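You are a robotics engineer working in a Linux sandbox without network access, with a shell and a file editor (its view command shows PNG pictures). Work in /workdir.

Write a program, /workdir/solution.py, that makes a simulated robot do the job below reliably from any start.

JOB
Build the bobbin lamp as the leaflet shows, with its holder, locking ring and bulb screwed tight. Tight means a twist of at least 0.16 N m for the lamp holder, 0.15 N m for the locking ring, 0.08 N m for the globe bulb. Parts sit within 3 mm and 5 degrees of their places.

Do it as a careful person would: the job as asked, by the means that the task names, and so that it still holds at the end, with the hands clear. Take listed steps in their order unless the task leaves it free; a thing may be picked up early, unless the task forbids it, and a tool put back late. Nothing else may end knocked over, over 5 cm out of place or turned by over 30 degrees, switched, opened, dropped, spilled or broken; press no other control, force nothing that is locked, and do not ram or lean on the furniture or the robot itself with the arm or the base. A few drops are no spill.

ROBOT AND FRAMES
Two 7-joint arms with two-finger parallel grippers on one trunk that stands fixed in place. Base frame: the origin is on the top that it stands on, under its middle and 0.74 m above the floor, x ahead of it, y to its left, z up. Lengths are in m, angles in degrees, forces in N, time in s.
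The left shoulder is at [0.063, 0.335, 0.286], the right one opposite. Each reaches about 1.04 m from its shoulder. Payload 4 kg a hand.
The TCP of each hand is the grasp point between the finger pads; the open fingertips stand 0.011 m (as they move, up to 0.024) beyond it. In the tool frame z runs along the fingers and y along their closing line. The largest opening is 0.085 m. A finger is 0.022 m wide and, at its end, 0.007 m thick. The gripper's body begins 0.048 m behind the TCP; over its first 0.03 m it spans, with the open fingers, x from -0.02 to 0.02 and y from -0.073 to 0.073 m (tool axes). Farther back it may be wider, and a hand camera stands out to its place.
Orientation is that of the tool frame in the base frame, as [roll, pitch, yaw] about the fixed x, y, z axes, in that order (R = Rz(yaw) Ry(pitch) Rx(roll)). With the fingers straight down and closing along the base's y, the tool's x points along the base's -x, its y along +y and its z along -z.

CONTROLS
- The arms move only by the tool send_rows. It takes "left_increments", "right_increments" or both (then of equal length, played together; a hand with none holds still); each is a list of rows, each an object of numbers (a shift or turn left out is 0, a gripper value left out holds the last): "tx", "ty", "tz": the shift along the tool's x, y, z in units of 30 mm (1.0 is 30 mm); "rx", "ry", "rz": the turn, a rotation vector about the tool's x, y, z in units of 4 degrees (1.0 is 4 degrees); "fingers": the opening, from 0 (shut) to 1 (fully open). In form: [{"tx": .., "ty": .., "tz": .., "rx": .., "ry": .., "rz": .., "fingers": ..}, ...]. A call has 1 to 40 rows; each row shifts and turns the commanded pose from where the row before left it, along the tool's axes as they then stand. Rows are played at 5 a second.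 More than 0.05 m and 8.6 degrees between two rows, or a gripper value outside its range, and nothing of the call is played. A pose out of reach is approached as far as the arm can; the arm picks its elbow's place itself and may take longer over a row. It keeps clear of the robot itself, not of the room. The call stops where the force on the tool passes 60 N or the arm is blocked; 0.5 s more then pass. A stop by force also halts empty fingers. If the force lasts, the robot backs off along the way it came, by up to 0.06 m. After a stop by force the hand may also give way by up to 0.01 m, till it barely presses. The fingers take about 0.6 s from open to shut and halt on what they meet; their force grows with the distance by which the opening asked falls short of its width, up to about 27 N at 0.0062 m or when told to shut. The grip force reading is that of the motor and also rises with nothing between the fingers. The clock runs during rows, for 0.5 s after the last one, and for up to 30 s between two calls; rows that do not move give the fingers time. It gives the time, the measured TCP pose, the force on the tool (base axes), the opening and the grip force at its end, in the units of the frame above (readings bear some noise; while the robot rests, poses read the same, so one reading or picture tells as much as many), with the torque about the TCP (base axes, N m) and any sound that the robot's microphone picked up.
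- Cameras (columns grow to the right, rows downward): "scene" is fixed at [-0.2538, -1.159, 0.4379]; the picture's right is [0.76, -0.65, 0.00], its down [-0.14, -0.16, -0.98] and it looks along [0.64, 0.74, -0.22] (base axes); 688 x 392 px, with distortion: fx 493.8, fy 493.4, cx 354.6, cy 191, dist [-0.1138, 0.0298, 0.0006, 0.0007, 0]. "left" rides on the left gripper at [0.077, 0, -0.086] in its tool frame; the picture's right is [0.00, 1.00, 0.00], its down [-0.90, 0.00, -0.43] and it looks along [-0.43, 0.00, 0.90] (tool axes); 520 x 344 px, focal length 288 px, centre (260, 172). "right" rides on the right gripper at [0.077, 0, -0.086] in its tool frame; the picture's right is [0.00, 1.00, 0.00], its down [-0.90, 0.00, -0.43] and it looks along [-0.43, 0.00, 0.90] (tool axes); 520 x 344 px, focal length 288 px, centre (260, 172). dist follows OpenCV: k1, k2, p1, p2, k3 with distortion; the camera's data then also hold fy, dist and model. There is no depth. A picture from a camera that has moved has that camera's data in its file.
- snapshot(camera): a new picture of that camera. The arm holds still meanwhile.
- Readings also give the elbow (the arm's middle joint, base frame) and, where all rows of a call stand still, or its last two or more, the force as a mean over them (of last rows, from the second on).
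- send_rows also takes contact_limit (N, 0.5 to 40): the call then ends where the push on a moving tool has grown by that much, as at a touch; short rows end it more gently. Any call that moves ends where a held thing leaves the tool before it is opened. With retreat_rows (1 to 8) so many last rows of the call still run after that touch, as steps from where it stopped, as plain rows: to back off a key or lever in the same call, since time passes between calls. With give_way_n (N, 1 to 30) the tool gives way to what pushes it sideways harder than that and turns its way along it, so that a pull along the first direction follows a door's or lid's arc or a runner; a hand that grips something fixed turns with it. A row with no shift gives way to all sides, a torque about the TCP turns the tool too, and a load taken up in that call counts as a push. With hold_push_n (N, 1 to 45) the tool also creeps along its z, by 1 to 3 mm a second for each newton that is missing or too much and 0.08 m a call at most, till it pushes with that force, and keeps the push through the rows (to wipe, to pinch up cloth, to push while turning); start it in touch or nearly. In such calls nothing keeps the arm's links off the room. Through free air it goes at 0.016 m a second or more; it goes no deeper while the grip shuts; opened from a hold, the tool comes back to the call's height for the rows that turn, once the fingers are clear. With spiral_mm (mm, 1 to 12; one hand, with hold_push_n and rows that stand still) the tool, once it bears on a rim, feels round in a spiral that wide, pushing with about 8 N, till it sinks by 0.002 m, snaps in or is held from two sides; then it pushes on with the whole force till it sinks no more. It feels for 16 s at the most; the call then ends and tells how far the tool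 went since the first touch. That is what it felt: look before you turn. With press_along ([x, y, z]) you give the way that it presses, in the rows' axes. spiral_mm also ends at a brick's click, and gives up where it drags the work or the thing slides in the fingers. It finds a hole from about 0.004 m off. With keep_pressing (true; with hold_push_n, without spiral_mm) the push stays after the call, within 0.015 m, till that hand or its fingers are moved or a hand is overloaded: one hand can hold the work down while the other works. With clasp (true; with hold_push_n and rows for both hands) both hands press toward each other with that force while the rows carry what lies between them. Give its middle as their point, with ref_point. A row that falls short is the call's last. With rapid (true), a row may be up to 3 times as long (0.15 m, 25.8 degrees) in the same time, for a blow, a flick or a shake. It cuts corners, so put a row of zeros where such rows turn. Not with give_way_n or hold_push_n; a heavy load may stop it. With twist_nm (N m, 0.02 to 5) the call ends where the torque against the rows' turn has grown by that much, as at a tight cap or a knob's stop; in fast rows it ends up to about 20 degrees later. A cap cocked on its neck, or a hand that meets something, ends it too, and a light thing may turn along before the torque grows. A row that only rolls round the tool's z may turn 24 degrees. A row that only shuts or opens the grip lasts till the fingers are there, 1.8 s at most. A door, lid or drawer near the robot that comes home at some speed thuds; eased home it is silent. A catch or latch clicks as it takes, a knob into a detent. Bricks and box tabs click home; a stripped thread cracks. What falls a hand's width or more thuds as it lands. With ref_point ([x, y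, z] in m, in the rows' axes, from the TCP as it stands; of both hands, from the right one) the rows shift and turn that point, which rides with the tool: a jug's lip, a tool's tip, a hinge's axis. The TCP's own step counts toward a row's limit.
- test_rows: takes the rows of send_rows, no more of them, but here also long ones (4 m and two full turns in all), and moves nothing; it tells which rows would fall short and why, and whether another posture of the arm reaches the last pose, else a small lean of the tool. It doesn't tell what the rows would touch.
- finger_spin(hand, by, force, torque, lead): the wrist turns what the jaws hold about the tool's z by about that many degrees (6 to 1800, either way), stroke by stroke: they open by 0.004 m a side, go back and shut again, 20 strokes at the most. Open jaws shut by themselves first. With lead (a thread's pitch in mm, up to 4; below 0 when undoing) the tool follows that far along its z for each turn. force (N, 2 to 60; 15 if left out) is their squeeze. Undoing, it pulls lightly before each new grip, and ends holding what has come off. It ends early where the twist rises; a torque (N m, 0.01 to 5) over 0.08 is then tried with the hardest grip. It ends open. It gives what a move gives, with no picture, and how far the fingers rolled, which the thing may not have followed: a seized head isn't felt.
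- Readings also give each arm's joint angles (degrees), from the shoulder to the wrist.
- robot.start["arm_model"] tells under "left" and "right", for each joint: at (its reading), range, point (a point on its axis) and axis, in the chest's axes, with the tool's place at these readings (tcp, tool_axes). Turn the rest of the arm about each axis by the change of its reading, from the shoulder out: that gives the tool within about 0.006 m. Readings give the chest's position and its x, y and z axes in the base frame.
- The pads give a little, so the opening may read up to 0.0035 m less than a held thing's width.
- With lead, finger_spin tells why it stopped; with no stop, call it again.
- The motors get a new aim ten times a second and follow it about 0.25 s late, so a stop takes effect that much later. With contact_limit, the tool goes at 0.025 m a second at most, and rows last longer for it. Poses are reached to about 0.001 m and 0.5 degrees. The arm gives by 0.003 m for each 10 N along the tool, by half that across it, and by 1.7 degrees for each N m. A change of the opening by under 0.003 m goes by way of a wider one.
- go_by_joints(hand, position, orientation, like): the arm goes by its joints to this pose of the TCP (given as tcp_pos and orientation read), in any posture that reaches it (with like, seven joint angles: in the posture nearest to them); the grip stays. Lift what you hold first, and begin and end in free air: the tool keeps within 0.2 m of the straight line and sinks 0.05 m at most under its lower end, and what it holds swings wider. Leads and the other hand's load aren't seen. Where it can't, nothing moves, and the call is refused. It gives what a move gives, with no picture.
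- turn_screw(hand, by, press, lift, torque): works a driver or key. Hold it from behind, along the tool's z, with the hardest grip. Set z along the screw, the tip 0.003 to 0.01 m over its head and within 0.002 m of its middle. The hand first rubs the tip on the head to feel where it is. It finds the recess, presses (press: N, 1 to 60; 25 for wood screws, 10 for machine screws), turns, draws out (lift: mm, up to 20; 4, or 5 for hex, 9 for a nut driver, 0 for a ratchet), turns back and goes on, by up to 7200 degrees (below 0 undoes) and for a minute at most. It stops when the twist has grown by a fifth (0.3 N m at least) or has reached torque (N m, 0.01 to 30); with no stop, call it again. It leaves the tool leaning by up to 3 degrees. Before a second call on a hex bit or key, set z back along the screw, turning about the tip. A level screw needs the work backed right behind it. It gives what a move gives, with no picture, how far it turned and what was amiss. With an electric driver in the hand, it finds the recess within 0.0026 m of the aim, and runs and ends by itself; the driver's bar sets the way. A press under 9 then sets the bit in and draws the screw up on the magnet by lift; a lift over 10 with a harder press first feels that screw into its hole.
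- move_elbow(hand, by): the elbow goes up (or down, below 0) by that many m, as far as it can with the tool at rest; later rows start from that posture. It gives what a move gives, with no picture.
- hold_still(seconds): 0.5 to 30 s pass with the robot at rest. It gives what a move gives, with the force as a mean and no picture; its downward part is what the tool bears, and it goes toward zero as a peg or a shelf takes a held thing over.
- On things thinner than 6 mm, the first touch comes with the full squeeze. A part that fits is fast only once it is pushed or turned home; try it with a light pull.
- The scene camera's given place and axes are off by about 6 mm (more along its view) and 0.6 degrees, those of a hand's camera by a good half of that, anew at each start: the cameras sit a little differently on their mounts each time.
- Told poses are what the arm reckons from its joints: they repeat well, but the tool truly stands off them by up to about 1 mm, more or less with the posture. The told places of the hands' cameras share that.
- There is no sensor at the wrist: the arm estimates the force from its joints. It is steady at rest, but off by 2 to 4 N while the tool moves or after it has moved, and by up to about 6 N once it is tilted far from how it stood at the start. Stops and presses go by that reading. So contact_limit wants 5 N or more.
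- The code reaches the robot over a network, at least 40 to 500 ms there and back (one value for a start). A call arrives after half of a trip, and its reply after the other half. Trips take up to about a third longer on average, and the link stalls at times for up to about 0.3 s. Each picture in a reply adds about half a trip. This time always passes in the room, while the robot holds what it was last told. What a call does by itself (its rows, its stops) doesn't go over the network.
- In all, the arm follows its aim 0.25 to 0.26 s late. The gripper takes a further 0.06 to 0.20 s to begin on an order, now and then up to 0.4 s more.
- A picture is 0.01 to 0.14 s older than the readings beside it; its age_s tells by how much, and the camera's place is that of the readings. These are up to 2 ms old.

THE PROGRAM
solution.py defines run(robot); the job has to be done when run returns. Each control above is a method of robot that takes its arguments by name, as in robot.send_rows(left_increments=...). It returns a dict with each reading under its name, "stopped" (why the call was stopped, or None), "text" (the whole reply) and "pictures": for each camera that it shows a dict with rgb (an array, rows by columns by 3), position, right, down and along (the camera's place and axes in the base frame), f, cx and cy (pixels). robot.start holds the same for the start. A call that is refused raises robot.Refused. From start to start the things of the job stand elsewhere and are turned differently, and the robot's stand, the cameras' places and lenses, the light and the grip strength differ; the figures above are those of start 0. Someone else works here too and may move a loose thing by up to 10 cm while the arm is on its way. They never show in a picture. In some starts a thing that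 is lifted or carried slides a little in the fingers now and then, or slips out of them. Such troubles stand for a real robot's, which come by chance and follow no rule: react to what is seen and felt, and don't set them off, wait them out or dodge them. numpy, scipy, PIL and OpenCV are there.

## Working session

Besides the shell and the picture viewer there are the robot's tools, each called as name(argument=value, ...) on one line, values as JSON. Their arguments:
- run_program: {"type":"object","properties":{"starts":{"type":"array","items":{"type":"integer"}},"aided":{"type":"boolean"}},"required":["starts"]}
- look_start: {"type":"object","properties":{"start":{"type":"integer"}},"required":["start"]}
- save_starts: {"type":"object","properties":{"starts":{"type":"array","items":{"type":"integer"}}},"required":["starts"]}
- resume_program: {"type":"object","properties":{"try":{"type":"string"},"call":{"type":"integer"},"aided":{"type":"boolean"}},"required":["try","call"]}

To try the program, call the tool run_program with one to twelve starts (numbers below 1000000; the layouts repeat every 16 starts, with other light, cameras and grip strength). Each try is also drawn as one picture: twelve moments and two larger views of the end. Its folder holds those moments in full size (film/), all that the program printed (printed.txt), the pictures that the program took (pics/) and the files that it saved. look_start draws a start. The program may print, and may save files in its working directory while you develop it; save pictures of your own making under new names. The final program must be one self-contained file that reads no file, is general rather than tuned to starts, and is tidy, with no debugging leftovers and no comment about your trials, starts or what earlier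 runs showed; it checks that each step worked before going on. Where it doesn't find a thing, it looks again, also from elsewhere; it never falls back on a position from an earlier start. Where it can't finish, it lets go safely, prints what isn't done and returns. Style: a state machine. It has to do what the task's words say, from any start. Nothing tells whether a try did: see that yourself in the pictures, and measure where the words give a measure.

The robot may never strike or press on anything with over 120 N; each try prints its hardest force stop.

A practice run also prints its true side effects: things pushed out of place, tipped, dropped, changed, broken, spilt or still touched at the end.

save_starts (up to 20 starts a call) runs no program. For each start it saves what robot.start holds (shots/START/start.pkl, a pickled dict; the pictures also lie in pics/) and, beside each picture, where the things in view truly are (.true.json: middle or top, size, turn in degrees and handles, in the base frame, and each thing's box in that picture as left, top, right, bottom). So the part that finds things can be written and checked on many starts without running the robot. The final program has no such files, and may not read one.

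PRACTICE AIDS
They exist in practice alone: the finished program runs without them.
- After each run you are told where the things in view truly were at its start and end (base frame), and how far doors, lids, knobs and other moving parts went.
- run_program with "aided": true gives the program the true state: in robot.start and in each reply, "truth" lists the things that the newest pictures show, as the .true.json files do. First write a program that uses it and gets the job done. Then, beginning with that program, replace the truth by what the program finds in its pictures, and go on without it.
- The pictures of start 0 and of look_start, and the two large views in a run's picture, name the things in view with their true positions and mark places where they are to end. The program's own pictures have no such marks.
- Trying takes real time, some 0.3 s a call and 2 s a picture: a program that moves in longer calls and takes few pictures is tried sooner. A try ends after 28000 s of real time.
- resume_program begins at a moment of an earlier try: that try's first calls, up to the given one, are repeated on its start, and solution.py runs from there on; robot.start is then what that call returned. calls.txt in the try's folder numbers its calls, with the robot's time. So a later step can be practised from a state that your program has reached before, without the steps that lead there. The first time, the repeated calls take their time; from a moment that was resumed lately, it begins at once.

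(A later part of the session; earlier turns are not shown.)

```bash
cd /workdir && cat dev/src/h_plan.py dev/debug.py
```

```text
# ---------------------------------------------------------------- keeping clear

def box_points(low, high, spacing):
    """Points all over the faces of a box."""
    grid = np.stack(np.meshgrid(*[np.linspace(a, b, int((b - a) / spacing) + 2) for a, b in zip(low, high)]), -1).reshape(-1, 3)
    return grid[np.any(np.isclose(grid, low) | np.isclose(grid, high), axis=1)]


HAND_BODY = np.vstack([box_points((-0.02, -0.04, -0.078), (0.02, 0.04, -0.047), 0.007),
                       box_points((0.04, -0.025, -0.125), (0.11, 0.025, -0.075), 0.008),
                       box_points((0.0, -0.05, -0.2), (0.085, 0.05, -0.15), 0.012)]
                      + [circle(radius, -0.078, 32) for radius in (0.027, 0.036)]
                      + [circle(0.047, z, 32) for z in np.arange(-0.078, -0.36, -0.01)])
FOREARM_GIRTH = np.array([[0, y, z] for y, z in ((-1, 0), (-0.7, -0.7), (0, -1), (0.7, -0.7), (1, 0))]) * 0.05


@lru_cache(maxsize=None)
def hand_points(millimetres):
    """Points all over the hand at an opening, in the tool's frame."""
    points = [HAND_BODY]
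    for half, corners in finger_blocks(millimetres * MM):
        spacing = half / 2.5
        rim = np.vstack([np.linspace(a, b, int(np.linalg.norm(b - a) / spacing) + 1, endpoint=False)
                         for a, b in zip(corners, np.roll(corners, -1, axis=0))])
        points += [np.column_stack([np.full(len(rim), x), rim]) for x in np.linspace(-half, half, 6)]
    return np.vstack(points)


def arm_points(pose, opening, load=None):
    """Points all over the forearm, the hand and the part that it holds, in the base frame."""
    joints, elbow, wrist = posture(pose)
    forearm = np.linspace(1.15 * elbow - 0.15 * wrist, wrist, 40)[:, None] + FOREARM_GIRTH @ about_z(joints[0]).T
    points = [forearm.reshape(-1, 3), pose.of(hand_points(round(opening / MM)))]
    if load:
        points += [(pose * load.pose).of(load.shape.skin * [share, share, 1]) for share in (1, 0.7, 0.4)]
    return np.vstack(points)


class Space:
    """Bench, loose parts and lamp, all widened by a margin. The room under the lamp's shade counts as free."""

    def __init__(self, bench, loose, lamp, margin):
        self.floor, self.canopy, self.eaves = Relief(bench.obstacles(margin).heights), Relief(), np.inf
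        for part in loose + [part for part in lamp if part.kind != "shade"]:
            for piece in part.shape.pieces:
                self.floor.add(part.pose.of(piece), margin)
        for shade in (part for part in lamp if part.kind == "shade"):
            rim = shade.pose.of(circle(shade.shape.radius, shade.shape.top))
            self.canopy.add(shade.pose.of(circle(shade.shape.radius, HUB_TOP)))
            for stretch in zip(rim, np.roll(rim, 1, axis=0)):
                self.canopy.add(np.array(stretch), margin + 0.007)
            self.eaves = shade.pose.place[2] + shade.shape.bottom - margin - 0.007

    def gap(self, points, open_sky=False):
        """How far these points are above what is under them; with open_sky, the shade reaches down to the table."""
        roofed = open_sky | (points[:, 2] > self.eaves)
        return np.min(points[:, 2] - np.maximum(self.floor.at(points), self.canopy.at(points) * roofed))


class Room:
    """The space as it is now, with the margins for close work, for comfort and for travel."""

    def __init__(self, bench, loose, lamp):
        self.tight, self.roomy, self.wide = (Space(bench, loose, lamp, margin) for margin in (0.0015, 0.006, 0.02))

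    def admits(self, pose, opening, load=None):
        """Whether the hand can stand here, and get here from straight above."""
        return strain(pose) < np.inf and self.roomy.gap(arm_points(pose, opening, load), open_sky=True) > 0.005


def azimuth(place):
    return np.degrees(np.arctan2(place[1] - SHOULDER[1], place[0] - SHOULDER[0]))


def bearing(pose):
    """A pose as six numbers that blend well: its place, its lean, and its heading as seen from the shoulder."""
    lean = swing(-UP, pose.z)
    across = lean.T @ pose.axes[:, 1]
    heading = np.degrees(np.arctan2(-across[0], across[1]))
    return np.r_[pose.place, Rotation.from_matrix(lean).as_rotvec()[:2], wrap(heading - azimuth(pose.place) - 180)]


def reachable(numbers):
    """The pose for these six numbers, leant away from the shoulder or toward it as far as the arm needs."""
    place, outward = numbers[:3], about_z(azimuth(numbers))
    axes = turn(np.r_[numbers[3:5], 0]) @ facing(numbers[5] + azimuth(place) + 180)
    for lean in sorted(range(-50, 51, 2), key=abs):
        pose = Pose(place.copy(), outward @ about_y(lean) @ outward.T @ axes)
        if strain(pose) < np.inf:
            return pose
    return Pose(place.copy(), axes)


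def arch(heights):
    """The lowest curve without a dip that passes over these heights."""
    heights = heights.copy()
    for first in range(len(heights) - 2):
        slopes = (heights[first + 1:] - heights[first]) / np.arange(1, len(heights) - first)
        heights[first + 1] = heights[first] + slopes.max()
    return heights


def route(start, goal, room, opening, load):
    """Poses that take the hand and its load up, over everything in the way, and down to the goal."""
    ends = bearing(start), bearing(goal)
    change = ends[1] - ends[0]
    count = int(max(np.linalg.norm(change[:3]) / 0.025, np.degrees(np.linalg.norm(change[3:5])) / 5, abs(change[5]) / 5)) + 2
    stations = np.linspace(*ends, count)
    for _ in range(4):
        lifts = [max(0, 0.022 - room.wide.gap(arm_points(reachable(station), opening, load), open_sky=True))
                 for station in stations]
        stations[:, 2] = arch(np.minimum(stations[:, 2] + lifts, 0.45))
    return [reachable(station) for station in stations] + [goal]


def vantage(point, distance, room, opening, headings=range(0, 360, 30), slopes=(90, 75, 60, 45)):
    """The easiest pose from which the camera sees a point a little above the picture's middle, or None."""
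    choices = []
    for heading, slope in product(headings, slopes):
        axes = facing(heading, 72 - slope)
        sight = about_z(heading) @ about_y(slope) @ [1, 0, 0]
        pose = Pose(point - distance * sight - axes @ CAMERA_AT, axes)
        choices.append((strain(pose) + (90 - slope) / 40, pose))
    return next((pose for _, pose in sorted(choices, key=lambda choice: choice[0]) if room.admits(pose, opening)), None)


# ---------------------------------------------------------------- grasping and placing

@dataclass
class Grip:
    """Where a part is held."""
    width: float
    depths: tuple            # how far behind the fingertips: as liked, and at the least
    height: float = 0.0      # along the part's axis
    room: float = 1.0        # how far below that height the fingers may reach
    sides: tuple = (0.0,)    # how far from the part's axis
    play: float = 0.012      # how much wider the fingers open

    @property
    def opening(self):
        return self.width + self.play


GRIPS = {kind: [Grip(2 * SHAPES[kind].radius, (0.0065, 0.004))] for kind in ("blue", "cream", "red", "green", "pink")}
GRIPS.update(spacer=[Grip(0.028, (0.005, 0.0025))], collar=[Grip(0.022, (0.004, 0.002))],
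             ring=[Grip(0.042, (0.0035, 0.002))], bulb=[Grip(0.045, (0.009, 0.006))],
             holder=[Grip(0.028, (0.009, 0.005), height=0.016, room=0.011), Grip(0.038, (0.007, 0.005), height=-0.0045)],
             shade=[Grip(0.005, (0.016,), height=0.0505, sides=(-0.084, 0.084), play=0.03)])


@dataclass(eq=False)
class Hold:
    """A part in the fingers: its pose in the tool's frame, and the grip."""
    part: Part
    grip: Grip


def holds(kind, liked):
    """The ways to hold a part, each with a cost; 'liked' is the best tilt of the fingers to its axis."""
    most = 120 if kind in ("holder", "bulb") else 70
    for rank, grip in enumerate(GRIPS[kind]):
        for tilt, depth, shift, side in product(range(-most, most + 1, 10), grip.depths, (0, 0.003, 0.006), grip.sides):
            slant = np.radians(abs(tilt))
            lowest = max(depth * np.cos(slant), -SHAPES[kind].radius * np.cos(slant)) + (0.011 - shift) * np.sin(slant)
            if (tilt or not shift) and lowest < grip.room:
                axes = facing(0, tilt).T
                point = np.array([np.sign(tilt) * shift, side, fingertip(grip.width) - depth])
                cost = rank + abs(tilt - liked) / 12 + (depth < grip.depths[0]) + shift / 0.006
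                yield Hold(Part(kind, Pose(point - grip.height * axes[:, 2], axes)), grip), cost


@dataclass
class Grasp:
    """A hold, and the hand's poses from where it takes it up to where it can travel."""
    hold: Hold
    lane: list


def lane_to(hand, hold, room):
    """A free way down to a grasp, straight or slanting, and its cost; None where there is none."""
    grip = hold.grip
    if room.tight.gap(arm_points(hand, grip.width)) < 0.0008:
        return None
    lifted = hand.shifted(0.012 * UP)
    for way, length, cost in ((UP, 0.1, 0), (-hand.z, 0.1, 0.3), (unit(-hand.z * [1, 1, 0.4]), 0.12, 1)):
        lane = [hand, lifted, lifted.shifted(0.025 * way), lifted.shifted(length * way)]
        if room.admits(lane[-1], grip.opening, hold.part):
            passed = lane[:-1] + [lifted.shifted(share * length * way) for share in (0.12, 0.45, 0.7)]
            points = np.vstack([arm_points(pose, grip.opening) for pose in passed])
            carried = np.vstack([arm_points(pose, grip.width, hold.part) for pose in passed[2:]])
            if min(room.tight.gap(points), room.tight.gap(carried) + 0.01 * (way is UP)) > 0.0008:
                return lane, cost + strain(lane[-1]) / 4 + 2 * (room.roomy.gap(points) < 0)
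    return None


def plan_grasp(part, room, liked, later, present, most_turn):
    """The best free grasp of a part, or None. later(hold) is the cost that a hold brings on afterwards."""
    choices = []
    turned = [part.pose * Pose(np.zeros(3), about_z(heading)) for heading in range(0, 360, 10)]
    for hold, cost in holds(part.kind, liked):
        back = hold.part.pose.inverse()
        for hand in (pose * back for pose in turned):
            if hand.z[2] < -0.4 and turn_between(present, hand) < most_turn:
                choices.append((cost + strain(hand) + turn_between(present, hand) / 150, hand, hold))
    best, least, afterwards = None, np.inf, {}
    for cost, hand, hold in sorted(choices, key=lambda choice: choice[0]):
        if cost >= least:
            break
        free = cost + afterwards.get(hold, 0) < least and lane_to(hand, hold, room)
        if free:
            if hold not in afterwards:
                afterwards[hold] = later(hold)
            if cost + free[1] + afterwards[hold] < least:
                best, least = Grasp(hold, free[0]), cost + free[1] + afterwards[hold]
    return best


def shortfall(hand, grip, room):
    """How much higher than this the hand has to stay, shut or opened."""
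    return max(0.0, 0.001 - room.tight.gap(np.vstack([arm_points(hand, width) for width in (grip.width, grip.opening)])))


@dataclass
class Placing:
    """The hand's axes for setting a part down, and how awkward that is."""
    axes: np.ndarray
    cost: float


def plan_placing(hold, goal, top, room, most_drop):
    """The best way to lower a held part from the height 'top' to a pose, turned any way about the vertical, or None."""
    best = None
    for heading in range(0, 360, 15):
        hand = Pose(goal.place, about_z(heading) @ goal.axes) * hold.part.pose.inverse()
        cost = strain(hand.shifted((top - goal.place[2]) * UP))
        if cost < (best.cost if best else np.inf):
            drop = shortfall(hand, hold.grip, room)
            cost += strain(hand.shifted(drop * UP)) + max(0, drop - 0.045) / 0.012
            if drop <= most_drop and cost < (best.cost if best else np.inf):
                best = Placing(hand.axes, cost)
    return best


# ======== debug wrapper (never part of the final program)
import pickle as _pk, time as _time, traceback as _tb
_LOG = open("log.txt", "w", buffering=1)
_NAME = {0.052: 'blue', 0.048: 'cream', 0.044: 'red', 0.041: 'green', 0.037: 'pink'}
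_D = dict(clock=0.0, truth=None, n=0, views=[], state='', job=None, last=None)
def _kind(t):
    n = t['name']
    if 'bobbin' in n: return _NAME.get(t['size'][0], n)
    return {'brass spacer': 'spacer', 'neck collar': 'collar', 'leaf shade': 'shade', 'lamp holder': 'holder', 'locking ring': 'ring', 'globe bulb': 'bulb', 'lamp plinth': 'plinth'}.get(n, n)
def _say(*a): print('%5.0f' % _D['clock'], *a, file=_LOG)
def _v(x, k=1e3, d=1): return '(' + ','.join('%.*f' % (d, k * y) for y in x) + ')'
def _true(kind, place):
    ts = [t for t in _D['truth'] or [] if _kind(t) == kind]
    return min(ts, key=lambda t: np.linalg.norm(np.array(t['centre']) - place), default=None)
def _err(kind, pose):
    c = pose.of([0, 0, -0.015 if kind == 'bulb' else 0]); t = _true(kind, c)
    return '' if t is None else 'err%s tilt %.0f/%d' % (_v(c - t['centre']), angle(pose.z, UP), t['tilt'])
class _Robot:
    def __init__(s, r): s.r = r; s.start = r.start; s.Refused = r.Refused
    def __getattr__(s, name):
        def call(**k):
            try: o = getattr(s.r, name)(**k)
            except s.r.Refused as e:
                _say('   REFUSED', name, str(e)[:200]); raise
            _D['n'] += 1; _D['clock'] = o.get('clock', _D['clock'])
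            if name == 'snapshot': _D['truth'] = o.get('truth'); _D['pic'] = o['pictures']['right']
            else:
                _D['last'] = o
                ex = [l for l in o['text'].split('\n') if not l.startswith(('left_', 'right_', 'chest', 'clock', 'stops so', 'right joints allow', 'left joints allow'))]
                ex = ' '.join(ex).replace('stopped: None', '').replace(' (right hand)', '').replace('the force on the tool changed by as much as was asked', 'TOUCH').strip(); ex = re.sub('; the commanded pose.*', '', ex)
                if o.get('stopped') or 'reach' in ex or 'heard' in ex or name != 'send_rows' or 'spiral_mm' in k or 'left_increments' in k:
                    _say('   #%d %s' % (_D['n'], name), _v(o['right_tcp_pos']), 'F', _v(o['right_contact_force'], 1), 'w%.1f' % (o['right_gripper_width'] * 1e3), 'q', _v(o['right_joint angles'], 1, 0), ex[:330], o['left_elbow'] if 'left_increments' in k else '')
            return o
        return call
def _wrap(cls, name, after, before=None):
    f = getattr(cls, name)
    def g(self, *a, **k):
        if before: before(self)
        r = f(self, *a, **k); after(self, r, *a); return r
    setattr(cls, name, g)
def _enter(st):
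    def b(j):
        _D['state'] = st; _D['job'] = j
        _say('%s %s #%d' % (st.upper(), j.step.kind if j.todo else '', _D['n']), 'q3=%.0f' % j.arm.joints[2] if abs(j.arm.joints[2]) > 8 else '')
    return b
for _s in State:
    if _s is not State.END: _wrap(Job, _s.name.lower(), lambda *a: None, _enter(_s.name.lower()))
def _look(j, v):
    _D['views'].append(dict(n=_D['n'], state=_D['state'], pic=_D['pic'], hand=(v.hand.place, v.hand.axes), opening=v.opening, mount=j.mount, gains=j.gains, truth=_D['truth'],
        kind=j.step.kind if j.todo else None, load=j.load and (j.load.kind, j.load.pose.place, j.load.pose.axes), target=j.target and (j.target.kind, j.target.pose.place, j.target.pose.axes),
        lamp=[(p.kind, p.pose.place) for p in j.lamp], bench=j.bench and (j.bench.board.place, j.bench.board.axes, j.bench.plinth.place, j.bench.plinth.axes, j.bench.leaflet)))
_wrap(Job, 'look', _look)
_wrap(Job, 'failed', lambda j, r, w: None, None)
_f = Job.failed
def _failed(j, w): _say('  !! FAILED', w); _f(j, w)
Job.failed = _failed
_wrap(Job, 'survey', lambda j, r: _say('   mount', _v(j.mount), 'plinth', _v(j.bench.plinth.place), ' '.join('%s:%.2f' % (p.kind[:3], p.score) for p in j.stock.parts)))
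_wrap(Job, 'target_stayed', lambda j, r, l: _say('   #%d seen' % _D['n'], r, _v(j.target.pose.place, 1e3, 0), 's%.2f' % j.target.score, _err(j.target.kind, j.target.pose)))
def _plan(j, g, *a):
    if g is None: _say('   NO PLAN')
    elif j.plan is None or turn_between(j.plan.lane[0], g.lane[0]) > 5 or np.linalg.norm(j.plan.hold.part.pose.place - g.hold.part.pose.place) > 1e-4:
        h = g.hold.part.pose
        _say('   plan a%.0f roll%.0f held%s way%s' % (-np.degrees(np.arctan2(h.z[0], -h.z[2])), bearing(g.lane[0])[5], _v(h.place), _v(unit(g.lane[-1].place - g.lane[1].place), 1)))
_wrap(Job, 'plan_for_target', _plan)
_wrap(Job, 'fit_load', lambda j, r, v: _say('   #%d load' % _D['n'], r, 's%.2f' % j.load.score, _v(j.load.pose.place), 'a%.0f' % -np.degrees(np.arctan2(j.load.pose.z[0], -j.load.pose.z[2])), _err(j.load.kind, v.hand * j.load.pose), 'w%.1f' % (v.opening * 1e3)))
def _post(j, r, v):
    t = _true('plinth' if j.step.post == 'rod' else 'holder', j.post.pose.place)
    _say('   post', _v(j.post.pose.place[:2]), 'err' + _v(j.post.pose.place[:2] - t['centre'][:2]) if t else '')
_wrap(Job, 'fit_post', _post)
_wrap(Arm, 'shut', lambda a, r: _say('   shut w%.1f' % (a.opening * 1e3), 'off', _v(a.pose.place - _D['job'].plan.lane[0].place)))
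_wrap(Job, 'bring', lambda j, r, *h: _say('   #%d bring' % _D['n'], _v(j.held.place - j.on_post(h[-1])), 'to %.1f' % (h[-1] * 1e3), 'F', _v(_D['last']['right_contact_force'], 1)))
_s0 = sits_at
def sits_at(view, kind, seat):
    pose = fit_part(view, kind, seat, upright_prior(seat.place, 0.002, 0.0005), (6, 4, 3, 2)); r = _s0(view, kind, seat)
    _say('   #%d sits' % _D['n'], r, _v(pose.place - seat.place), 'o%.2f v%.2f' % edge_support(view, kind, pose)[:2], 'f%.2f' % filling(view, kind, pose))
    return r
_wrap(Job, 'let_go', lambda *a: None, lambda j: _say('   open at', _v(j.held.place - j.on_post(0)), 'F', _v(_D['last']['right_contact_force'], 1)))
def run(robot):
    t0 = _time.time()
    try:
        Job(_Robot(robot)).run()
    except Exception:
        _say(_tb.format_exc()); print(_tb.format_exc()[-600:])
    _say('real %.0f s, cpu %.0f s' % (_time.time() - t0, _time.process_time()))
    _pk.dump(_D['views'], open('views.pkl', 'wb'))
```

```bash
cd /workdir && cat dev/src/i_job.py
```

```text
# ---------------------------------------------------------------- the job

@dataclass
class Thread:
    pitch: float     # mm
    turns: float
    torque: float    # N m
    force: float     # N


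@dataclass
class Step:
    """A step of the leaflet: the part, the height at which it ends, what it goes on, and its thread."""
    name: str
    kind: str
    seat: float
    post: str = "rod"
    thread: Thread = None

    @property
    def rest(self):
        """The height at which the part comes to rest before it is screwed."""
        return self.seat + (self.thread.pitch * MM * self.thread.turns if self.thread else 0)


STEPS = [Step("blue bobbin", "blue", 0.050), Step("first spacer", "spacer", 0.064),
         Step("cream bobbin", "cream", 0.078), Step("second spacer", "spacer", 0.092),
         Step("red bobbin", "red", 0.106), Step("third spacer", "spacer", 0.120),
         Step("green bobbin", "green", 0.134), Step("fourth spacer", "spacer", 0.148),
         Step("pink bobbin", "pink", 0.162), Step("neck collar", "collar", 0.178),
         Step("lamp holder", "holder", 0.214, "rod", Thread(1.0, 3.0, 0.28, 20)),
         Step("shade", "shade", 0.241, "holder"),
         Step("locking ring", "ring", 0.226, "holder", Thread(3.0, 2.0, 0.26, 20)),
         Step("globe bulb", "bulb", 0.278, "holder", Thread(2.8, 1.9, 0.16, 15))]


def eye_pose(eye, heading, tilt):
    axes = facing(heading, tilt)
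    return Pose(np.array(eye) - axes @ CAMERA_AT, axes)


OVERVIEW = [eye_pose((0.42, -0.17, 0.43), 180, 0), eye_pose((0.56, -0.15, 0.45), 180, -15),
            eye_pose((0.73, -0.17, 0.43), 180, -35), eye_pose((0.58, -0.22, 0.46), 110, -30)]
SECOND_OVERVIEW = [eye_pose((0.66, -0.28, 0.47), 230, -25), eye_pose((0.5, -0.1, 0.5), 200, -20),
                   eye_pose((0.36, -0.25, 0.48), 130, -15)]
LEFT_REST = Pose(np.array([0.45, 0.23, 0.47]), facing(15))
RIGHT_REST = Pose(np.array([0.40, -0.36, 0.38]), facing(180))
MOST_TRIES, MOST_STATES = 8, 120


class State(Enum):
    """The states of the job; each is done by the method of its name, which returns the next."""
    MAKE_ROOM, SURVEY, CHOOSE, SEARCH, APPROACH, CLOSE_IN, GRASP, CARRY, INSERT, SCREW, CHECK = range(11)
    SET_DOWN, RECOVER, LEAVE, GIVE_UP, END = range(11, 16)


class Job:
    def __init__(self, robot):
        self.robot = robot
        self.arm, self.other_arm = Arm(robot, "right"), Arm(robot, "left")
        self.mount, self.gains = np.zeros(6), np.full(3, 1 / 160)
        self.bench = self.stock = None
        self.todo, self.lamp = list(STEPS), []
        self.target = self.plan = self.load = None
        self.tries = self.states = 0
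        self.tight = False
        self.trouble = None

    def run(self):
        state = State.MAKE_ROOM
        while state is not State.END:
            try:
                self.states += 1
                if self.states == MOST_STATES:
                    raise Stuck("it makes no headway")
                state = getattr(self, state.name.lower())()
            except Slipped:
                state = State.RECOVER
            except (Stuck, self.robot.Refused) as trouble:
                state = State.END if self.trouble else State.GIVE_UP
                self.trouble = self.trouble or str(trouble)
        if self.todo:
            print(f"Stopped, as {self.trouble}. Not done: {', '.join(step.name for step in self.todo)}.")
        else:
            print("The lamp is built.")

    # ------------------------------------------------------------ helpers

    @property
    def step(self):
        return self.todo[0]

    @property
    def post(self):
        return next(part for part in self.lamp if part.kind == self.step.post)

    @property
    def entry(self):
        """The height at which the part meets the top of its post."""
        lead = HUB_BOTTOM if self.step.kind == "shade" else SHAPES[self.step.kind].bottom
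        return self.post.pose.place[2] + self.post.shape.top - lead

    @property
    def lamp_top(self):
        return max(part.pose.place[2] + part.shape.top for part in self.lamp)

    @property
    def held(self):
        """The held part's pose in the base frame."""
        return self.arm.pose * self.load.pose

    def on_post(self, height):
        return np.r_[self.post.pose.place[:2], height]

    def wanted(self):
        return Counter(step.kind for step in self.todo[bool(self.load):])

    def candidates(self):
        """The loose parts for the step at hand; none unless those for the later steps are there as well."""
        count = self.wanted()[self.step.kind]
        known = [part for part in self.stock.likeliest(self.step.kind, count) if part.score > Stock.FAIR]
        return known if len(known) == count else []

    def room(self, without=None):
        loose = [part for kind, count in self.wanted().items() for part in self.stock.likeliest(kind, count)]
        return Room(self.bench, [part for part in loose if not part.same(without)], self.lamp)

    def failed(self, what):
        print(f"{self.step.name}: {what}")
        self.tries += 1
        if self.tries > MOST_TRIES:
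            raise Stuck(f"the {self.step.name} went wrong too often")

    def look(self):
        view = self.arm.look()
        gains = board_gains(view)
        if gains is not None:
            self.gains = self.gains * np.mean(gains / self.gains) if self.bench else gains
        view.balance(self.gains)
        view.remount(self.mount, 3)
        return view

    def look_round(self):
        """Takes a picture into the stock. Returns the parts of the wanted kind that it shows."""
        return [part for part in self.stock.update(self.look(), self.wanted(), self.lamp) if part.kind == self.step.kind]

    def target_stayed(self, leeway):
        """Looks for the target and takes the nearest such part for it. Tells whether it lies as it did."""
        before = self.target
        self.target = min(self.look_round(), key=before.distance, default=before)
        return self.target is not before and self.target.distance(before) < leeway and (
            before.kind == "bulb" or angle(self.target.pose.z, before.pose.z) < 15)

    def travel(self, goal, opening=None):
        self.arm.raise_elbow()
        for _ in range(3):
            way = route(self.arm.aim, goal, self.room(), max(self.arm.opening, opening or 0), self.load)
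            if self.arm.follow(way, opening=opening):
                return
            self.arm.follow([reachable(bearing(self.arm.aim.shifted(0.04 * UP)))])
        raise Stuck("the arm does not get through")

    def hand_for(self, axes, place):
        """The hand's pose with these axes that brings the held part to a place."""
        return Pose(place - axes @ self.load.pose.place, axes)

    def bring(self, *heights, **options):
        """Moves the held part along the axis of its post through these heights."""
        self.arm.follow([self.arm.aim.shifted(self.on_post(height) - self.held.place) for height in heights], **options)

    def let_go(self):
        """Opens the fingers. Returns the part as it was held."""
        part, self.load = replace(self.load, pose=self.held), None
        self.arm.open(self.plan.hold.grip.opening)
        return part

    def placing_on_post(self, hold, room):
        step = self.step
        slides_down = step.post == "rod" and not step.thread
        return plan_placing(hold, Pose(self.on_post(step.rest)), self.lamp_top + 0.02 - hold.part.shape.bottom, room,
                            self.entry - step.rest - 0.008 if slides_down else 0.0)

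    def plan_for_target(self, most_turn=360):
        room = self.room(without=self.target)

        def later(hold):
            placing = self.placing_on_post(hold, room)
            return placing.cost if placing else 12

        return plan_grasp(self.target, room, 0 if self.step.thread else -20, later, self.arm.aim, most_turn)

    def back_off(self):
        self.arm.follow(self.plan.lane[1 if self.arm.pose.place[2] < self.plan.lane[1].place[2] else 2:])

    def fit_load(self, view):
        """Finds how the part sits in the fingers. Tells whether the picture bears that out."""
        kind, before = self.load.kind, self.load.pose
        shade = kind == "shade"
        fits = []
        for sunk, tilt in ((0, 0), (0.006, 0), (0, 20), (0, -20), (0.012, 0)):
            start = view.hand * Pose(before.place, about_y(tilt) @ before.axes)
            slack = 4 if fits else 1

            def prior(pose):
                held = view.hand.inverse() * pose
                moved, turned = held.place - before.place, np.cross(before.z, held.z)
                spreads = (0.01, 0.002, 0.01, 0.1, 0.1, 0.1) if shade else (0.002 * slack, 0.0004, 0.001 * slack, 0.02, 0.04 * slack, 0.02)
                return np.r_[moved, turned] / spreads

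            pose = fit_part(view, kind, start.shifted(-sunk * UP), prior, (14, 14, 8, 5, 3, 2, 2) if shade else (8, 6, 4, 3, 2, 2))
            fits.append(Part(kind, view.hand.inverse() * pose, confirm(view, kind, pose) * (0.85 if fits else 1)))
            if fits[0].score > 0.7:
                break
        best = max(fits, key=lambda part: part.score)
        if best.score > 0.3:
            self.load = best
        return best.score > 0.3

    def fit_post(self, view):
        """Finds where plinth and post stand now, as the plinth has a little play."""
        if self.load.kind != "shade":
            view.paint(view.free, (view.hand * self.load.pose).of(self.load.shape.skin), 0, 2)
        at_foot = copy(view)
        at_foot.free = view.free.copy()
        for part in self.lamp:
            view.paint(at_foot.free, part.pose.of(part.shape.skin), 0, 3)
        plinth, post = self.bench.plinth, self.post
        for reach in (4, 3, 2, 2):
            shift = plinth.place - self.bench.plinth.place
            found = sum(part_edges(view, post.kind, post.pose.shifted(shift), reach), [plinth_edges(at_foot, plinth, reach)])

            def moved(step):
                return plinth.nudged(np.array([step[0], step[1], 0, 0, 0, step[2]]))

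            def misses(step):
                return np.concatenate([edges.misses(view.project((moved(step) * plinth.inverse()).of(edges.points)))
                                       for edges in found])

            weights = np.concatenate([edges.weights for edges in found])
            plinth = moved(robust_step(misses, weights, 3, 0.6 * reach,
                                       lambda step: np.r_[(shift[:2] + step[:2]) / 0.0003, step[2] / 0.01]))
        self.lamp = [replace(part, pose=part.pose.shifted(plinth.place - self.bench.plinth.place)) for part in self.lamp]
        self.bench.plinth = plinth

    # ------------------------------------------------------------ states

    def make_room(self):
        """Takes the left arm out of the way and lifts the right one."""
        left, right = self.other_arm, self.arm
        left.follow([LEFT_REST])
        if np.linalg.norm(left.pose.place - LEFT_REST.place) > 0.03:
            raise Stuck("the left arm does not get out of the way")
        right.follow([right.aim.shifted(max(0.0, 0.35 - right.aim.place[2]) * UP)])
        if not (right.go_by_joints(OVERVIEW[0]) or right.follow([OVERVIEW[0]])):
            raise Stuck("the right arm does not get over the bench")
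        return State.SURVEY

    def views_from(self, poses):
        views = []
        for pose in poses:
            self.arm.follow([reachable(numbers) for numbers in np.linspace(bearing(self.arm.aim), bearing(pose), 5)[1:]])
            views.append(self.look())
            views[-1].remount(self.mount, 12)
        return views

    def survey(self):
        """Finds board, plinth and leaflet, learns from them how the camera sits, and takes stock of the parts."""
        views = []
        for poses in (OVERVIEW, SECOND_OVERVIEW):
            views += self.views_from(poses)
            board = rectangle(views, "beech", BOARD_SIZE[2], BOARD_SIZE)
            plinth = rectangle(views, "walnut", PLINTH_TOP, (PLINTH_WIDTH, PLINTH_WIDTH))
            if board and plinth:
                views += self.views_from([Pose(plinth.of([0, 0, ROD_TOP + 0.05]), facing(heading)) for heading in (100, 200, 300)])
                self.mount, board, plinth, share = calibrate(views, board, plinth)
                if share > 0.6:
                    break
                self.arm.follow([self.arm.aim.shifted(0.1 * UP)])
        else:
            raise Stuck("the board and the plinth were not found")
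        for view in views:
            view.remount(self.mount, 3)
        self.bench = Bench(board, plinth, find_leaflet(views))
        self.stock, self.lamp = Stock(self.bench), [Part("rod", Pose(plinth.of([0, 0, ROD_TOP])))]
        for view in views:
            self.stock.update(view, self.wanted(), self.lamp)
        return State.CHOOSE

    def choose(self):
        """Picks the part for the step at hand."""
        if not self.todo:
            return State.LEAVE
        if not self.candidates():
            return State.SEARCH
        self.target = min(self.candidates(), key=self.post.distance)
        return State.APPROACH

    def lookouts(self):
        """Poses to search from: round where the part was last, over the bench, and at the lamp's foot from all sides."""
        room = self.room()
        if self.target:
            yield vantage(self.target.middle * [1, 1, 0], 0.36, room, FULL_OPENING)
        yield from OVERVIEW + SECOND_OVERVIEW
        for heading in range(0, 360, 45):
            yield vantage(self.on_post(0.03), 0.34, room, FULL_OPENING, [heading], (50, 40, 60))
        for x, y in product((0.25, 0.5, 0.75, 1.0), (-0.3, 0.0)):
            yield vantage(np.array([x, y, 0.0]), 0.32, room, FULL_OPENING)

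    def search(self):
        for pose in filter(None, self.lookouts()):
            self.travel(pose, FULL_OPENING)
            self.look_round()
            if self.candidates():
                return State.CHOOSE
        raise Stuck(f"the {self.step.name} is nowhere to be seen")

    def approach(self):
        """Goes over the part and looks whether it still lies there."""
        self.plan = self.plan_for_target()
        if not self.plan:
            self.failed("no free grasp, looking again")
            self.stock.forget(self.target)
            return State.SEARCH
        self.travel(self.plan.lane[-1], self.plan.hold.grip.opening)
        before = self.target
        if self.target_stayed(0.008):
            return State.CLOSE_IN
        if self.target is before:
            self.stock.forget(before)
            return State.SEARCH
        return State.APPROACH

    def close_in(self):
        """Comes down to the part, with another look on the way, till the fingers are round it."""
        plan = self.plan_for_target(most_turn=25)
        if not plan:
            return State.APPROACH
        self.plan = plan
        there = self.arm.follow(plan.lane[:1:-1], opening=plan.hold.grip.opening) and self.target_stayed(0.005)
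        plan = there and self.plan_for_target(most_turn=15)
        if plan:
            self.plan = plan
            self.arm.follow(plan.lane[2::-1], step=0.005, opening=plan.hold.grip.opening, contact_limit=8)
            if np.linalg.norm(self.arm.pose.place - plan.lane[0].place) < 0.003:
                return State.GRASP
            self.failed("the fingers met something on the way down")
        self.back_off()
        return State.APPROACH

    def grasp(self):
        """Shuts the fingers on the part, if it is still between them, and lifts it."""
        grip, planned, kind = self.plan.hold.grip, self.plan.hold.part.pose, self.step.kind
        view = self.look()
        seen = refit(view, self.bench, self.target)
        if seen.distance(self.target) > 0.005 or confirm(view, kind, seen.pose) < 0.25:
            self.back_off()
            return State.APPROACH
        self.arm.shut()
        if not 0.9 * grip.width - 0.003 < self.arm.opening < grip.width + 0.004:
            self.failed("the grip missed")
            self.arm.open(grip.opening)
            self.back_off()
            return State.APPROACH
        held = view.hand.inverse() * seen.pose
        axis = unit(held.z * [1, 0, 1]) if kind != "bulb" else planned.z
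        self.load = Part(kind, Pose(np.array([held.place[0], planned.place[1], held.place[2]]), swing(UP, axis)))
        self.arm.holding = True
        self.stock.forget(self.target)
        self.arm.follow(self.plan.lane[1:2], step=0.006)
        self.arm.follow(self.plan.lane[2:], step=0.025)
        return State.CARRY

    def carry(self):
        """Brings the part beside the top of its post, where one picture shows both."""
        placing = self.placing_on_post(Hold(self.load, self.plan.hold.grip), self.room())
        if not placing:
            return State.SET_DOWN
        aside = -unit(placing.axes[:, 0] * [1, 1, 0]) * min(self.load.shape.radius + 0.018, 0.045)
        height = max(self.post.pose.place[2] + self.post.shape.top + 0.02, self.lamp_top + 0.012) - self.load.shape.bottom
        self.travel(self.hand_for(placing.axes, self.on_post(height) + aside))
        view, before = self.look(), self.load
        if not self.fit_load(view):
            self.failed("it does not show in the fingers as it should")
            return State.SET_DOWN
        self.fit_post(view)
        return State.CARRY if angle(self.load.pose.z, before.pose.z) > 10 else State.INSERT

    def insert(self):
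        """Lowers the part over its post, feeling for a touch, and lets go once it is well on."""
        step, arm, entry = self.step, self.arm, self.entry
        start = self.held.place[2]
        axes = swing(self.held.z, UP) @ arm.aim.axes
        drop = shortfall(self.hand_for(axes, self.on_post(step.rest)), self.plan.hold.grip, self.room())
        low = step.rest + (-0.001 if step.thread else drop + 0.0005)
        caught = max(entry - 0.007, low + 0.003)
        arm.follow([self.hand_for(axes, self.on_post(height)) for height in (start, entry + 0.009)], step=0.02)
        self.bring(entry + 0.003)
        self.bring(entry + 0.002, max(low, entry - 0.005), step=0.001, contact_limit=6)
        if self.held.place[2] > entry - 0.003:
            arm.feel_in(8)
        if step.kind == "shade":
            self.bring(entry - 0.011, step=0.002, contact_limit=6)
            self.fit_load(self.look())
        for _ in range(2):
            if low + 0.002 < self.held.place[2] < entry - 0.003:
                arm.follow([arm.aim.shifted((low - self.held.place[2]) * UP)], step=0.004, contact_limit=7)
        if self.held.place[2] > caught:
            self.failed("it does not go on")
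            arm.follow([arm.aim.shifted((start + 0.01 - min(entry, self.held.place[2])) * UP)], step=0.01)
            return State.CARRY
        self.let_go()
        return State.SCREW if step.thread else State.CHECK

    def screw(self):
        """Turns the part home with the hand upright, till the torque holds without further turning."""
        step, arm, thread, grip = self.step, self.arm, self.step.thread, GRIPS[self.step.kind][0]
        needed, rolled = 360 * thread.turns, 0.0

        def upright(height):
            across = arm.aim.axes[:, 1]
            place = self.on_post(height + grip.height - grip.depths[0] + fingertip(grip.width))
            return Pose(place, facing(np.degrees(np.arctan2(-across[0], across[1]))))

        if np.linalg.norm(arm.aim.place - upright(step.rest).place) > 0.04:
            self.travel(Pose(upright(step.rest + 0.08).place, OVERVIEW[0].axes), grip.opening)
        elif angle(arm.aim.z, -UP) > 5:
            arm.follow([arm.aim.shifted(-0.025 * arm.aim.z), upright(step.rest + 0.025)], step=0.01)
        for _ in range(6):
            height = max(step.seat, step.rest - rolled / 360 * thread.pitch * MM)
            arm.follow([upright(height)], step=0.005, opening=grip.opening)
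            turned, resists = arm.spin(max(needed - rolled, 0) + 120, thread.force, thread.torque, thread.pitch)
            rolled += turned
            if resists and turned < 15:
                self.tight = rolled > 0.6 * needed
                if not self.tight:
                    self.failed("it jams before it is home")
                    arm.spin(-rolled - 90, thread.force, 2 * thread.torque, -thread.pitch)
                    arm.open(grip.opening)
                return State.CHECK
        self.failed("it does not get tight")
        return State.CHECK

    def check(self):
        """Draws the hand up and looks whether the part sits in its place."""
        step, arm = self.step, self.arm
        unscrewed = step.thread and not self.tight
        seat = Pose(self.on_post(step.rest if unscrewed else step.seat))
        top = max(self.lamp_top, seat.place[2] + SHAPES[step.kind].top)
        arm.follow([arm.aim.shifted(max(0.01, top + 0.045 - arm.aim.place[2]) * UP)], step=0.025)
        for headings in (None, (210, 180), (120, 150), (280, 250)):
            if headings:
                self.travel(vantage(seat.place, 0.24, self.room(), FULL_OPENING, headings, (65, 55)) or OVERVIEW[1], FULL_OPENING)
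            if sits_at(self.look(), step.kind, seat):
                break
        else:
            self.failed("it does not sit in its place")
            self.target, self.tight = Part(step.kind, seat), False
            return State.SEARCH
        if unscrewed:
            return State.SCREW
        self.lamp.append(Part(step.kind, seat))
        self.todo.pop(0)
        self.target, self.tight, self.tries, self.states = None, False, 0, 0
        return State.CHOOSE

    def set_down(self):
        """Stands the held part on a free spot of the board, to take it anew."""
        room, shape, hold = self.room(), self.load.shape, Hold(self.load, self.plan.hold.grip)
        extent = max(shape.radius, -shape.bottom)
        footprint = np.vstack([circle(extent * share) for share in (0, 0.5, 1)])
        spots = [self.bench.board.of([x, y, 0]) for x, y in product(np.arange(-0.3, 0.33, 0.02), np.arange(-0.1, 0.11, 0.02))]
        free = [spot for spot in spots if np.linalg.norm((spot - self.post.middle)[:2]) > 0.14 + extent
                and room.wide.floor.at(spot + footprint).max() < BOARD_SIZE[2] + MM]
        free.sort(key=lambda spot: np.linalg.norm(spot - self.arm.aim.place) + 2 * abs(spot[0] - self.post.middle[0]))
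        as_it_lay = self.plan.lane[0].axes @ self.load.pose.axes
        for axes, spot in product((np.eye(3), as_it_lay), free[:60]):
            spot = np.r_[spot[:2], self.bench.resting(self.load.kind, Pose(spot, axes))]
            placing = plan_placing(hold, Pose(spot, axes), spot[2] + 0.08, room, 0.002)
            if placing:
                break
        else:
            raise Stuck(f"there is no place to set the {self.step.name} down")
        self.travel(self.hand_for(placing.axes, spot + 0.03 * UP))
        self.arm.follow([self.hand_for(placing.axes, spot - 0.002 * UP)], step=0.004, contact_limit=6)
        self.target = self.let_go()
        self.arm.follow([self.arm.aim.shifted(0.08 * UP)], step=0.02)
        return State.SEARCH

    def recover(self):
        """Sees where a part that slipped has got to."""
        self.target = self.let_go()
        self.failed("it slipped out of the fingers")
        if self.target.spacing(self.post) < 0.012:
            return State.CHECK
        self.arm.follow([reachable(bearing(self.arm.aim.shifted(0.04 * UP)))])
        return State.SEARCH

    def leave(self):
        self.travel(RIGHT_REST, FULL_OPENING)
        return State.END

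    def give_up(self):
        if self.load:
            self.set_down()
        return State.LEAVE if self.bench else State.END


def run(robot):
    Job(robot).run()
```

```bash
cd /workdir && ls; ls runs 2>/dev/null | tail -30; cat dev/t4.py dev/t9.py dev/t6.py dev/vw.py dev/data.py; nproc
```

```text
dev
pics
runs
shots
solution.py
start0
017_start19
017_start22
017_start23
017_start25
017_start29
018_start17
018_start22
018_start25
018_start34
019_start17
020_start16
020_start17
020_start19
020_start22
021_start16
021_start17
021_start19
021_start22
022_start16
022_start18
022_start19
022_start20
022_start21
022_start22
022_start23
022_start24
022_start25
022_start26
022_start27
022_start29
from tl import *
import time
KINDS=[k for k in SHAPES if k!='rod']
for k,d in sets().items():
    if len(sys.argv)>1 and k[-2:] not in sys.argv[1:] or (k[:3]=='018' and '34' not in k): continue
    vs,m,b,p,sh=calib(d);lf=find_leaflet(vs[:7]);B=Bench(b,p,lf)
    T={}
    for e in d:
        for t in e['truth']: T[kind(t),tuple(t['centre'])]=t
    t0=time.time();ims=[show(v,2) for v in vs[:4]];S=Stock(B);lamp=[Part('rod',Pose(p.of([0,0,ROD_TOP])))]
    for i,v in enumerate(vs[:4]):
        for s in S.update(v,KINDS,lamp):
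            for g in part_edges(v,s.kind,s.pose,2):
                for ed in g: dots(ims[i],v.project(ed.points),(255,0,255),2,.8)
    o=[]
    for kd in KINDS:
        for j,s in enumerate(S.likeliest(kd,9)):
            c=s.pose.of([0,0,-0.015 if kd=='bulb' else 0])
            t=min([t for (n,_),t in T.items() if n==kd],key=lambda t:np.linalg.norm(c-t['centre']))
            e=(c-t['centre'])*1e3;tl=angle(s.pose.z,UP)
            if np.linalg.norm(e)<12: o.append('%s %.2f(%.0f,%.0f,%.0f%s)'%(kd[:3],s.score,*e,'|%.0f/%d'%(tl,t['tilt']) if tl+t['tilt']>1 else ''))
            else: o.append('BAD:%s %.2f@%.2f,%.2f|%.0f'%(kd,s.score,*c[:2],tl))
        if not S.likeliest(kd,1): o.append('MISSING:'+kd)
    print(k,'t',round(time.time()-t0,1),' '.join(o));mont(ims,2,1)
# replays the stock over the views of runs and lists where it is wrong
from vw import *
NAME={0.052:'blue',0.048:'cream',0.044:'red',0.041:'green',0.037:'pink'}
def kind(t):
    n=t['name']
    if 'bobbin' in n: return NAME.get(t['size'][0],n)
    return {'brass spacer':'spacer','neck collar':'collar','leaf shade':'shade','lamp holder':'holder','locking ring':'ring','globe bulb':'bulb'}.get(n,n)
def one(run):
    es=load(run);first=next(e for e in es if e['bench']);S=Stock(bench(first));known=[];last=None;out=[];low=[]
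    for e in es:
        for t in e['truth'] or []:
            known=[k for k in known if kind(k)!=kind(t) or (kind(t)=='spacer' and np.linalg.norm(np.array(k['centre'])-t['centre'])>.01)]+[t]
        if e['state']=='grasp' and e['target']: S.parts=[p for p in S.parts if np.linalg.norm(p.pose.place-e['target'][1])>.01]
        if e['state'] not in ('survey','approach','close_in','search'): continue
        v=view(e,[first]);lamp=[Part(k,Pose(p)) for k,p in (e['lamp'] or first['lamp'])]
        want=Counter(s.kind for s in STEPS[len(lamp)-1:]);seen=S.update(v,want,lamp)
        if e['state'] in ('approach','close_in'):
            sc=max([p.score for p in seen if p.kind==e['kind']],default=0)
            if sc<.5: low.append('#%d %s %.2f'%(e['n'],e['kind'],sc))
        if e['state']=='survey' and es[es.index(e)+1]['state']=='survey' if 0 else e['state']=='survey': continue
        bad=[]
        for k,c in want.items():
            ps=S.likeliest(k,c)
            if len(ps)<c: bad.append(k+' missing')
            for p in ps:
                c0=p.pose.of([0,0,-.015 if k=='bulb' else 0]);ts=[t for t in known if kind(t)==k]
                if not ts: continue
                t=min(ts,key=lambda t:np.linalg.norm(c0-t['centre']));d=np.linalg.norm(c0-t['centre'])
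                if d>.006 or abs(angle(p.pose.z,UP)-t['tilt'])>15: bad.append('%s off %.0f tilt %.0f/%d'%(k,round(d*200)*5,round(angle(p.pose.z,UP),-1),t['tilt']))
        if bad!=last and (bad or last): out.append('#%d %s'%(e['n'],', '.join(bad) or 'ok'))
        last=bad
    return '%s | %s | low: %s'%(run,' ; '.join(out),', '.join(low[:12]))
if __name__=='__main__':
    from multiprocessing import Pool
    for l in Pool(2).imap(one,sys.argv[1:]): print(l)
from tl import *
import time,json,base1
# check posture against the old ik, then plan every step on the saved surveys
rng=np.random.default_rng(0)
for i in range(3):
    P=Pose(rng.uniform([.3,-.3,.05],[.7,0,.3]),facing(rng.uniform(100,280),rng.uniform(-30,10)))
    print(posture(P)[0].round(1),base1.ik(P.place,P.axes)[0].round(1),turn_between(P,reachable(bearing(P))).round(2))
for k,d in sets().items():
    if len(sys.argv)>1 and k[-2:] not in sys.argv[1:] or (k[:3]=='018' and '34' not in k): continue
    vs,m,b,p,sh=calib(d)
    J=Job.__new__(Job);J.bench=Bench(b,p,find_leaflet(vs[:7]));J.stock=Stock(J.bench);J.lamp=[Part('rod',Pose(p.of([0,0,ROD_TOP])))];J.todo=list(STEPS);J.load=None
    class A:aim=OVERVIEW[1]
    J.arm=A
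    for v in vs[:7]:J.stock.update(v,J.wanted(),J.lamp)
    o=[]
    while J.todo:
        t0=time.time();J.choose();g=J.plan_for_target();t1=time.time()-t0
        if g:
            ld=g.hold;H=ld.part.pose;J.stock.forget(J.target);pl=J.placing_on_post(ld,J.room())
            tilt=-np.degrees(np.arctan2(H.z[0],-H.z[2]))
            o.append('%s a%.0f r%.0f %s %.1fs'%(J.step.kind[:3],tilt,bearing(g.lane[0])[5],'c%.0f r%.0f'%(pl.cost,bearing(Pose(J.on_post(0),pl.axes))[5]) if pl else 'STAGE',t1))
        else:o.append('%s NONE %.1fs'%(J.step.kind,t1))
        J.lamp.append(Part(J.step.kind,Pose(J.on_post(J.step.seat))));J.todo.pop(0)
    print(k[-2:],' | '.join(o))
from tl import *
import pickle
def load(run):
    return pickle.load(open(glob.glob('/workdir/runs/%s*/views.pkl'%run.replace(':','_start'))[0],'rb'))
def view(e,es=None):
    v=View(e['pic'],Pose(*e['hand']),e['opening']);v.balance(e['gains'])
    v.remount(e['mount'] if e['bench'] or not es else es[-1]['mount'],3);return v
def bench(e):
    b=e['bench'];return Bench(Pose(b[0],b[1]),Pose(b[2],b[3]),b[4])
def job(e):
    J=Job.__new__(Job);J.bench=bench(e);J.lamp=[Part(k,Pose(p)) for k,p in e['lamp']];J.todo=STEPS[len(J.lamp)-1:]
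    J.load=e['load'] and Part(e['load'][0],Pose(*e['load'][1:]));J.target=e['target'] and Part(e['target'][0],Pose(*e['target'][1:]));return J
def draw(im,v,kind,pose,sc,found=True):
    o,i=part_edges(v,kind,pose,2)
    for ed in o+i:
        ok=v.shows(ed.points);dots(im,v.project(ed.points)[ok],(255,0,255),sc,1)
        if found:dots(im,ed.found[ed.weights>.3],(0,255,0),sc,.8)
    return 'o%.2f v%.2f i%s'%(*support(v,o),','.join('%.2f'%support(v,[x])[0] for x in i))
def crop(im,px,sc,w,txt):
    cr=cv2.getRectSubPix(im,(w,w),tuple(np.clip(px*sc,w/2,np.array(im.shape[1::-1])-w/2)))
    for k,l in enumerate(txt.split('\n')):cv2.putText(cr,l,(2,13+14*k),0,.45,(0,0,0),3);cv2.putText(cr,l,(2,13+14*k),0,.45,(255,255,255),1)
    return cr
if __name__=='__main__':
    ims=[];sc=float(os.environ.get('SC',2.5)) if (os:=__import__('os')) else 0;W=int(os.environ.get('W',400))
    for arg in sys.argv[1:]:
        run,ns=arg.split('/');es=load(run)
        for e in es:
            if str(e['n']) not in ns.split(',') and e['state'] not in ns.split(','):continue
            v=view(e,es);im=show(v,sc);J=job(e);txt='%s #%d %s %s\n'%(run,e['n'],e['state'],e['kind']);px=v.middle
            if J.load:
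                J.fit_load(v);P=v.hand*J.load.pose;txt+=draw(im,v,J.load.kind,P,sc)+' s%.2f\n'%confirm(v,J.load.kind,P)
                J.fit_post(v);txt+=draw(im,v,J.post.kind,J.post.pose,sc);px=(v.project(P.place)+v.project(J.post.pose.place))/2
            elif e['state']=='check':
                P=Pose(J.on_post(J.step.seat));txt+=draw(im,v,J.step.kind,P,sc);px=v.project(P.place)
            elif J.target:
                t=refit(v,J.bench,J.target);txt+=draw(im,v,t.kind,t.pose,sc)+' s%.2f'%t.score;px=v.project(t.pose.place)
            ims.append(crop(im,px,sc,W,txt) if W else crop(im,px,sc,1,'') if 0 else im)
    mont(ims[:20],int(os.environ.get('N',5)),1)
import pickle,glob,numpy as np
def sets():
    out={}
    for f in sorted(glob.glob('/workdir/runs/01[78]_start*/data.pkl')):
        k=f.split('/')[-2]
        out[k]=pickle.load(open(f,'rb'))
    return out
NAME={0.052:'blue',0.048:'cream',0.044:'red',0.041:'green',0.037:'pink'}
def kind(t):
    n=t['name']
    if 'bobbin' in n: return NAME[t['size'][0]]
    return {'brass spacer':'spacer','neck collar':'collar','leaf shade':'shade','lamp holder':'holder','locking ring':'ring','globe bulb':'bulb'}.get(n,n)
2
```

```bash
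cd /workdir; echo ------; tail -22 runs/022_start20/log.txt | cut -c1-420; echo -----; grep -n "shade" runs/022_start25/log.txt | head -3
```

```text
------
  477    #225 finger_spin (580.4,-152.1,246.0) F (-2.2,-2.2,0.5) w41.3 q (34,37,29,69,-18,78,-133) fingers rolled: 2.0 strokes: 2 stopped: the twist at the wrist rose to the torque asked for 
  477 CHECK holder #225 q3=29
  478    #227 sits True (-0.6,0.0,-0.2) o0.95 v1.00 f1.00
  478 CHOOSE shade #227 q3=30
  478 APPROACH shade #227 q3=30
  478    plan a-50 roll1 held(-38.7,-84.0,41.5) way(0.0,0.0,1.0)
  486    #229 seen True (974,-97,59) s0.65 err(1.6,-0.2,0.4) tilt 7/6
  486 CLOSE_IN shade #229 
  486    plan a-50 roll10 held(-38.7,84.0,41.5) way(-0.6,-0.4,0.7)
  488    #231 seen True (973,-98,60) s0.77 err(0.8,-1.3,1.4) tilt 6/6
  492 GRASP shade #232 q3=-11
  493    shut w5.6 off (0.4,0.3,-0.4)
  497 CARRY shade #236 q3=-10
  502    #237 send_rows (638.5,-64.7,370.4) F (-0.8,-2.2,0.5) w5.6 q (53,54,32,30,23,100,-86) right hand out of reach, approached as far as the arm can: row 21 (row 21: the arm would meet the other arm; short by 0.01 m and 3.0 degrees) 
  508    #239 send_rows (630.2,-66.8,381.4) F (-0.7,-2.4,-0.6) w5.6 q (57,74,140,30,-72,115,-61) right hand out of reach, approached as far as the arm can: row 3 (row 3: the arm would meet the other arm; short by 0.01 m and 1.0 degrees) 
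  510    #241 send_rows (629.1,-65.7,390.8) F (-1.2,-1.0,-0.9) w5.6 q (59,71,129,30,-60,111,-63) right hand out of reach, approached as far as the arm can: row 3 (row 3: the arm would meet the other arm; short by 0.003 m and 0.0 degrees) 
  511 GIVE_UP shade #242 q3=127
  511 SET_DOWN shade #242 q3=127
  516    #243 move_elbow (629.3,-66.7,430.8) F (-0.1,-2.7,-0.1) w5.6 q (50,53,24,21,33,108,-86) right hand out of reach, approached as far as the arm can: row 1 
  523    open at (220.2,70.4,62.8) F (-2.9,-3.4,3.5)
  526 LEAVE shade #247 q3=16
  532 real 1508 s, cpu 34 s
-----
204:  464 CHOOSE shade #221 q3=24
205:  464 APPROACH shade #221 q3=24
208:  470 CLOSE_IN shade #223 
```

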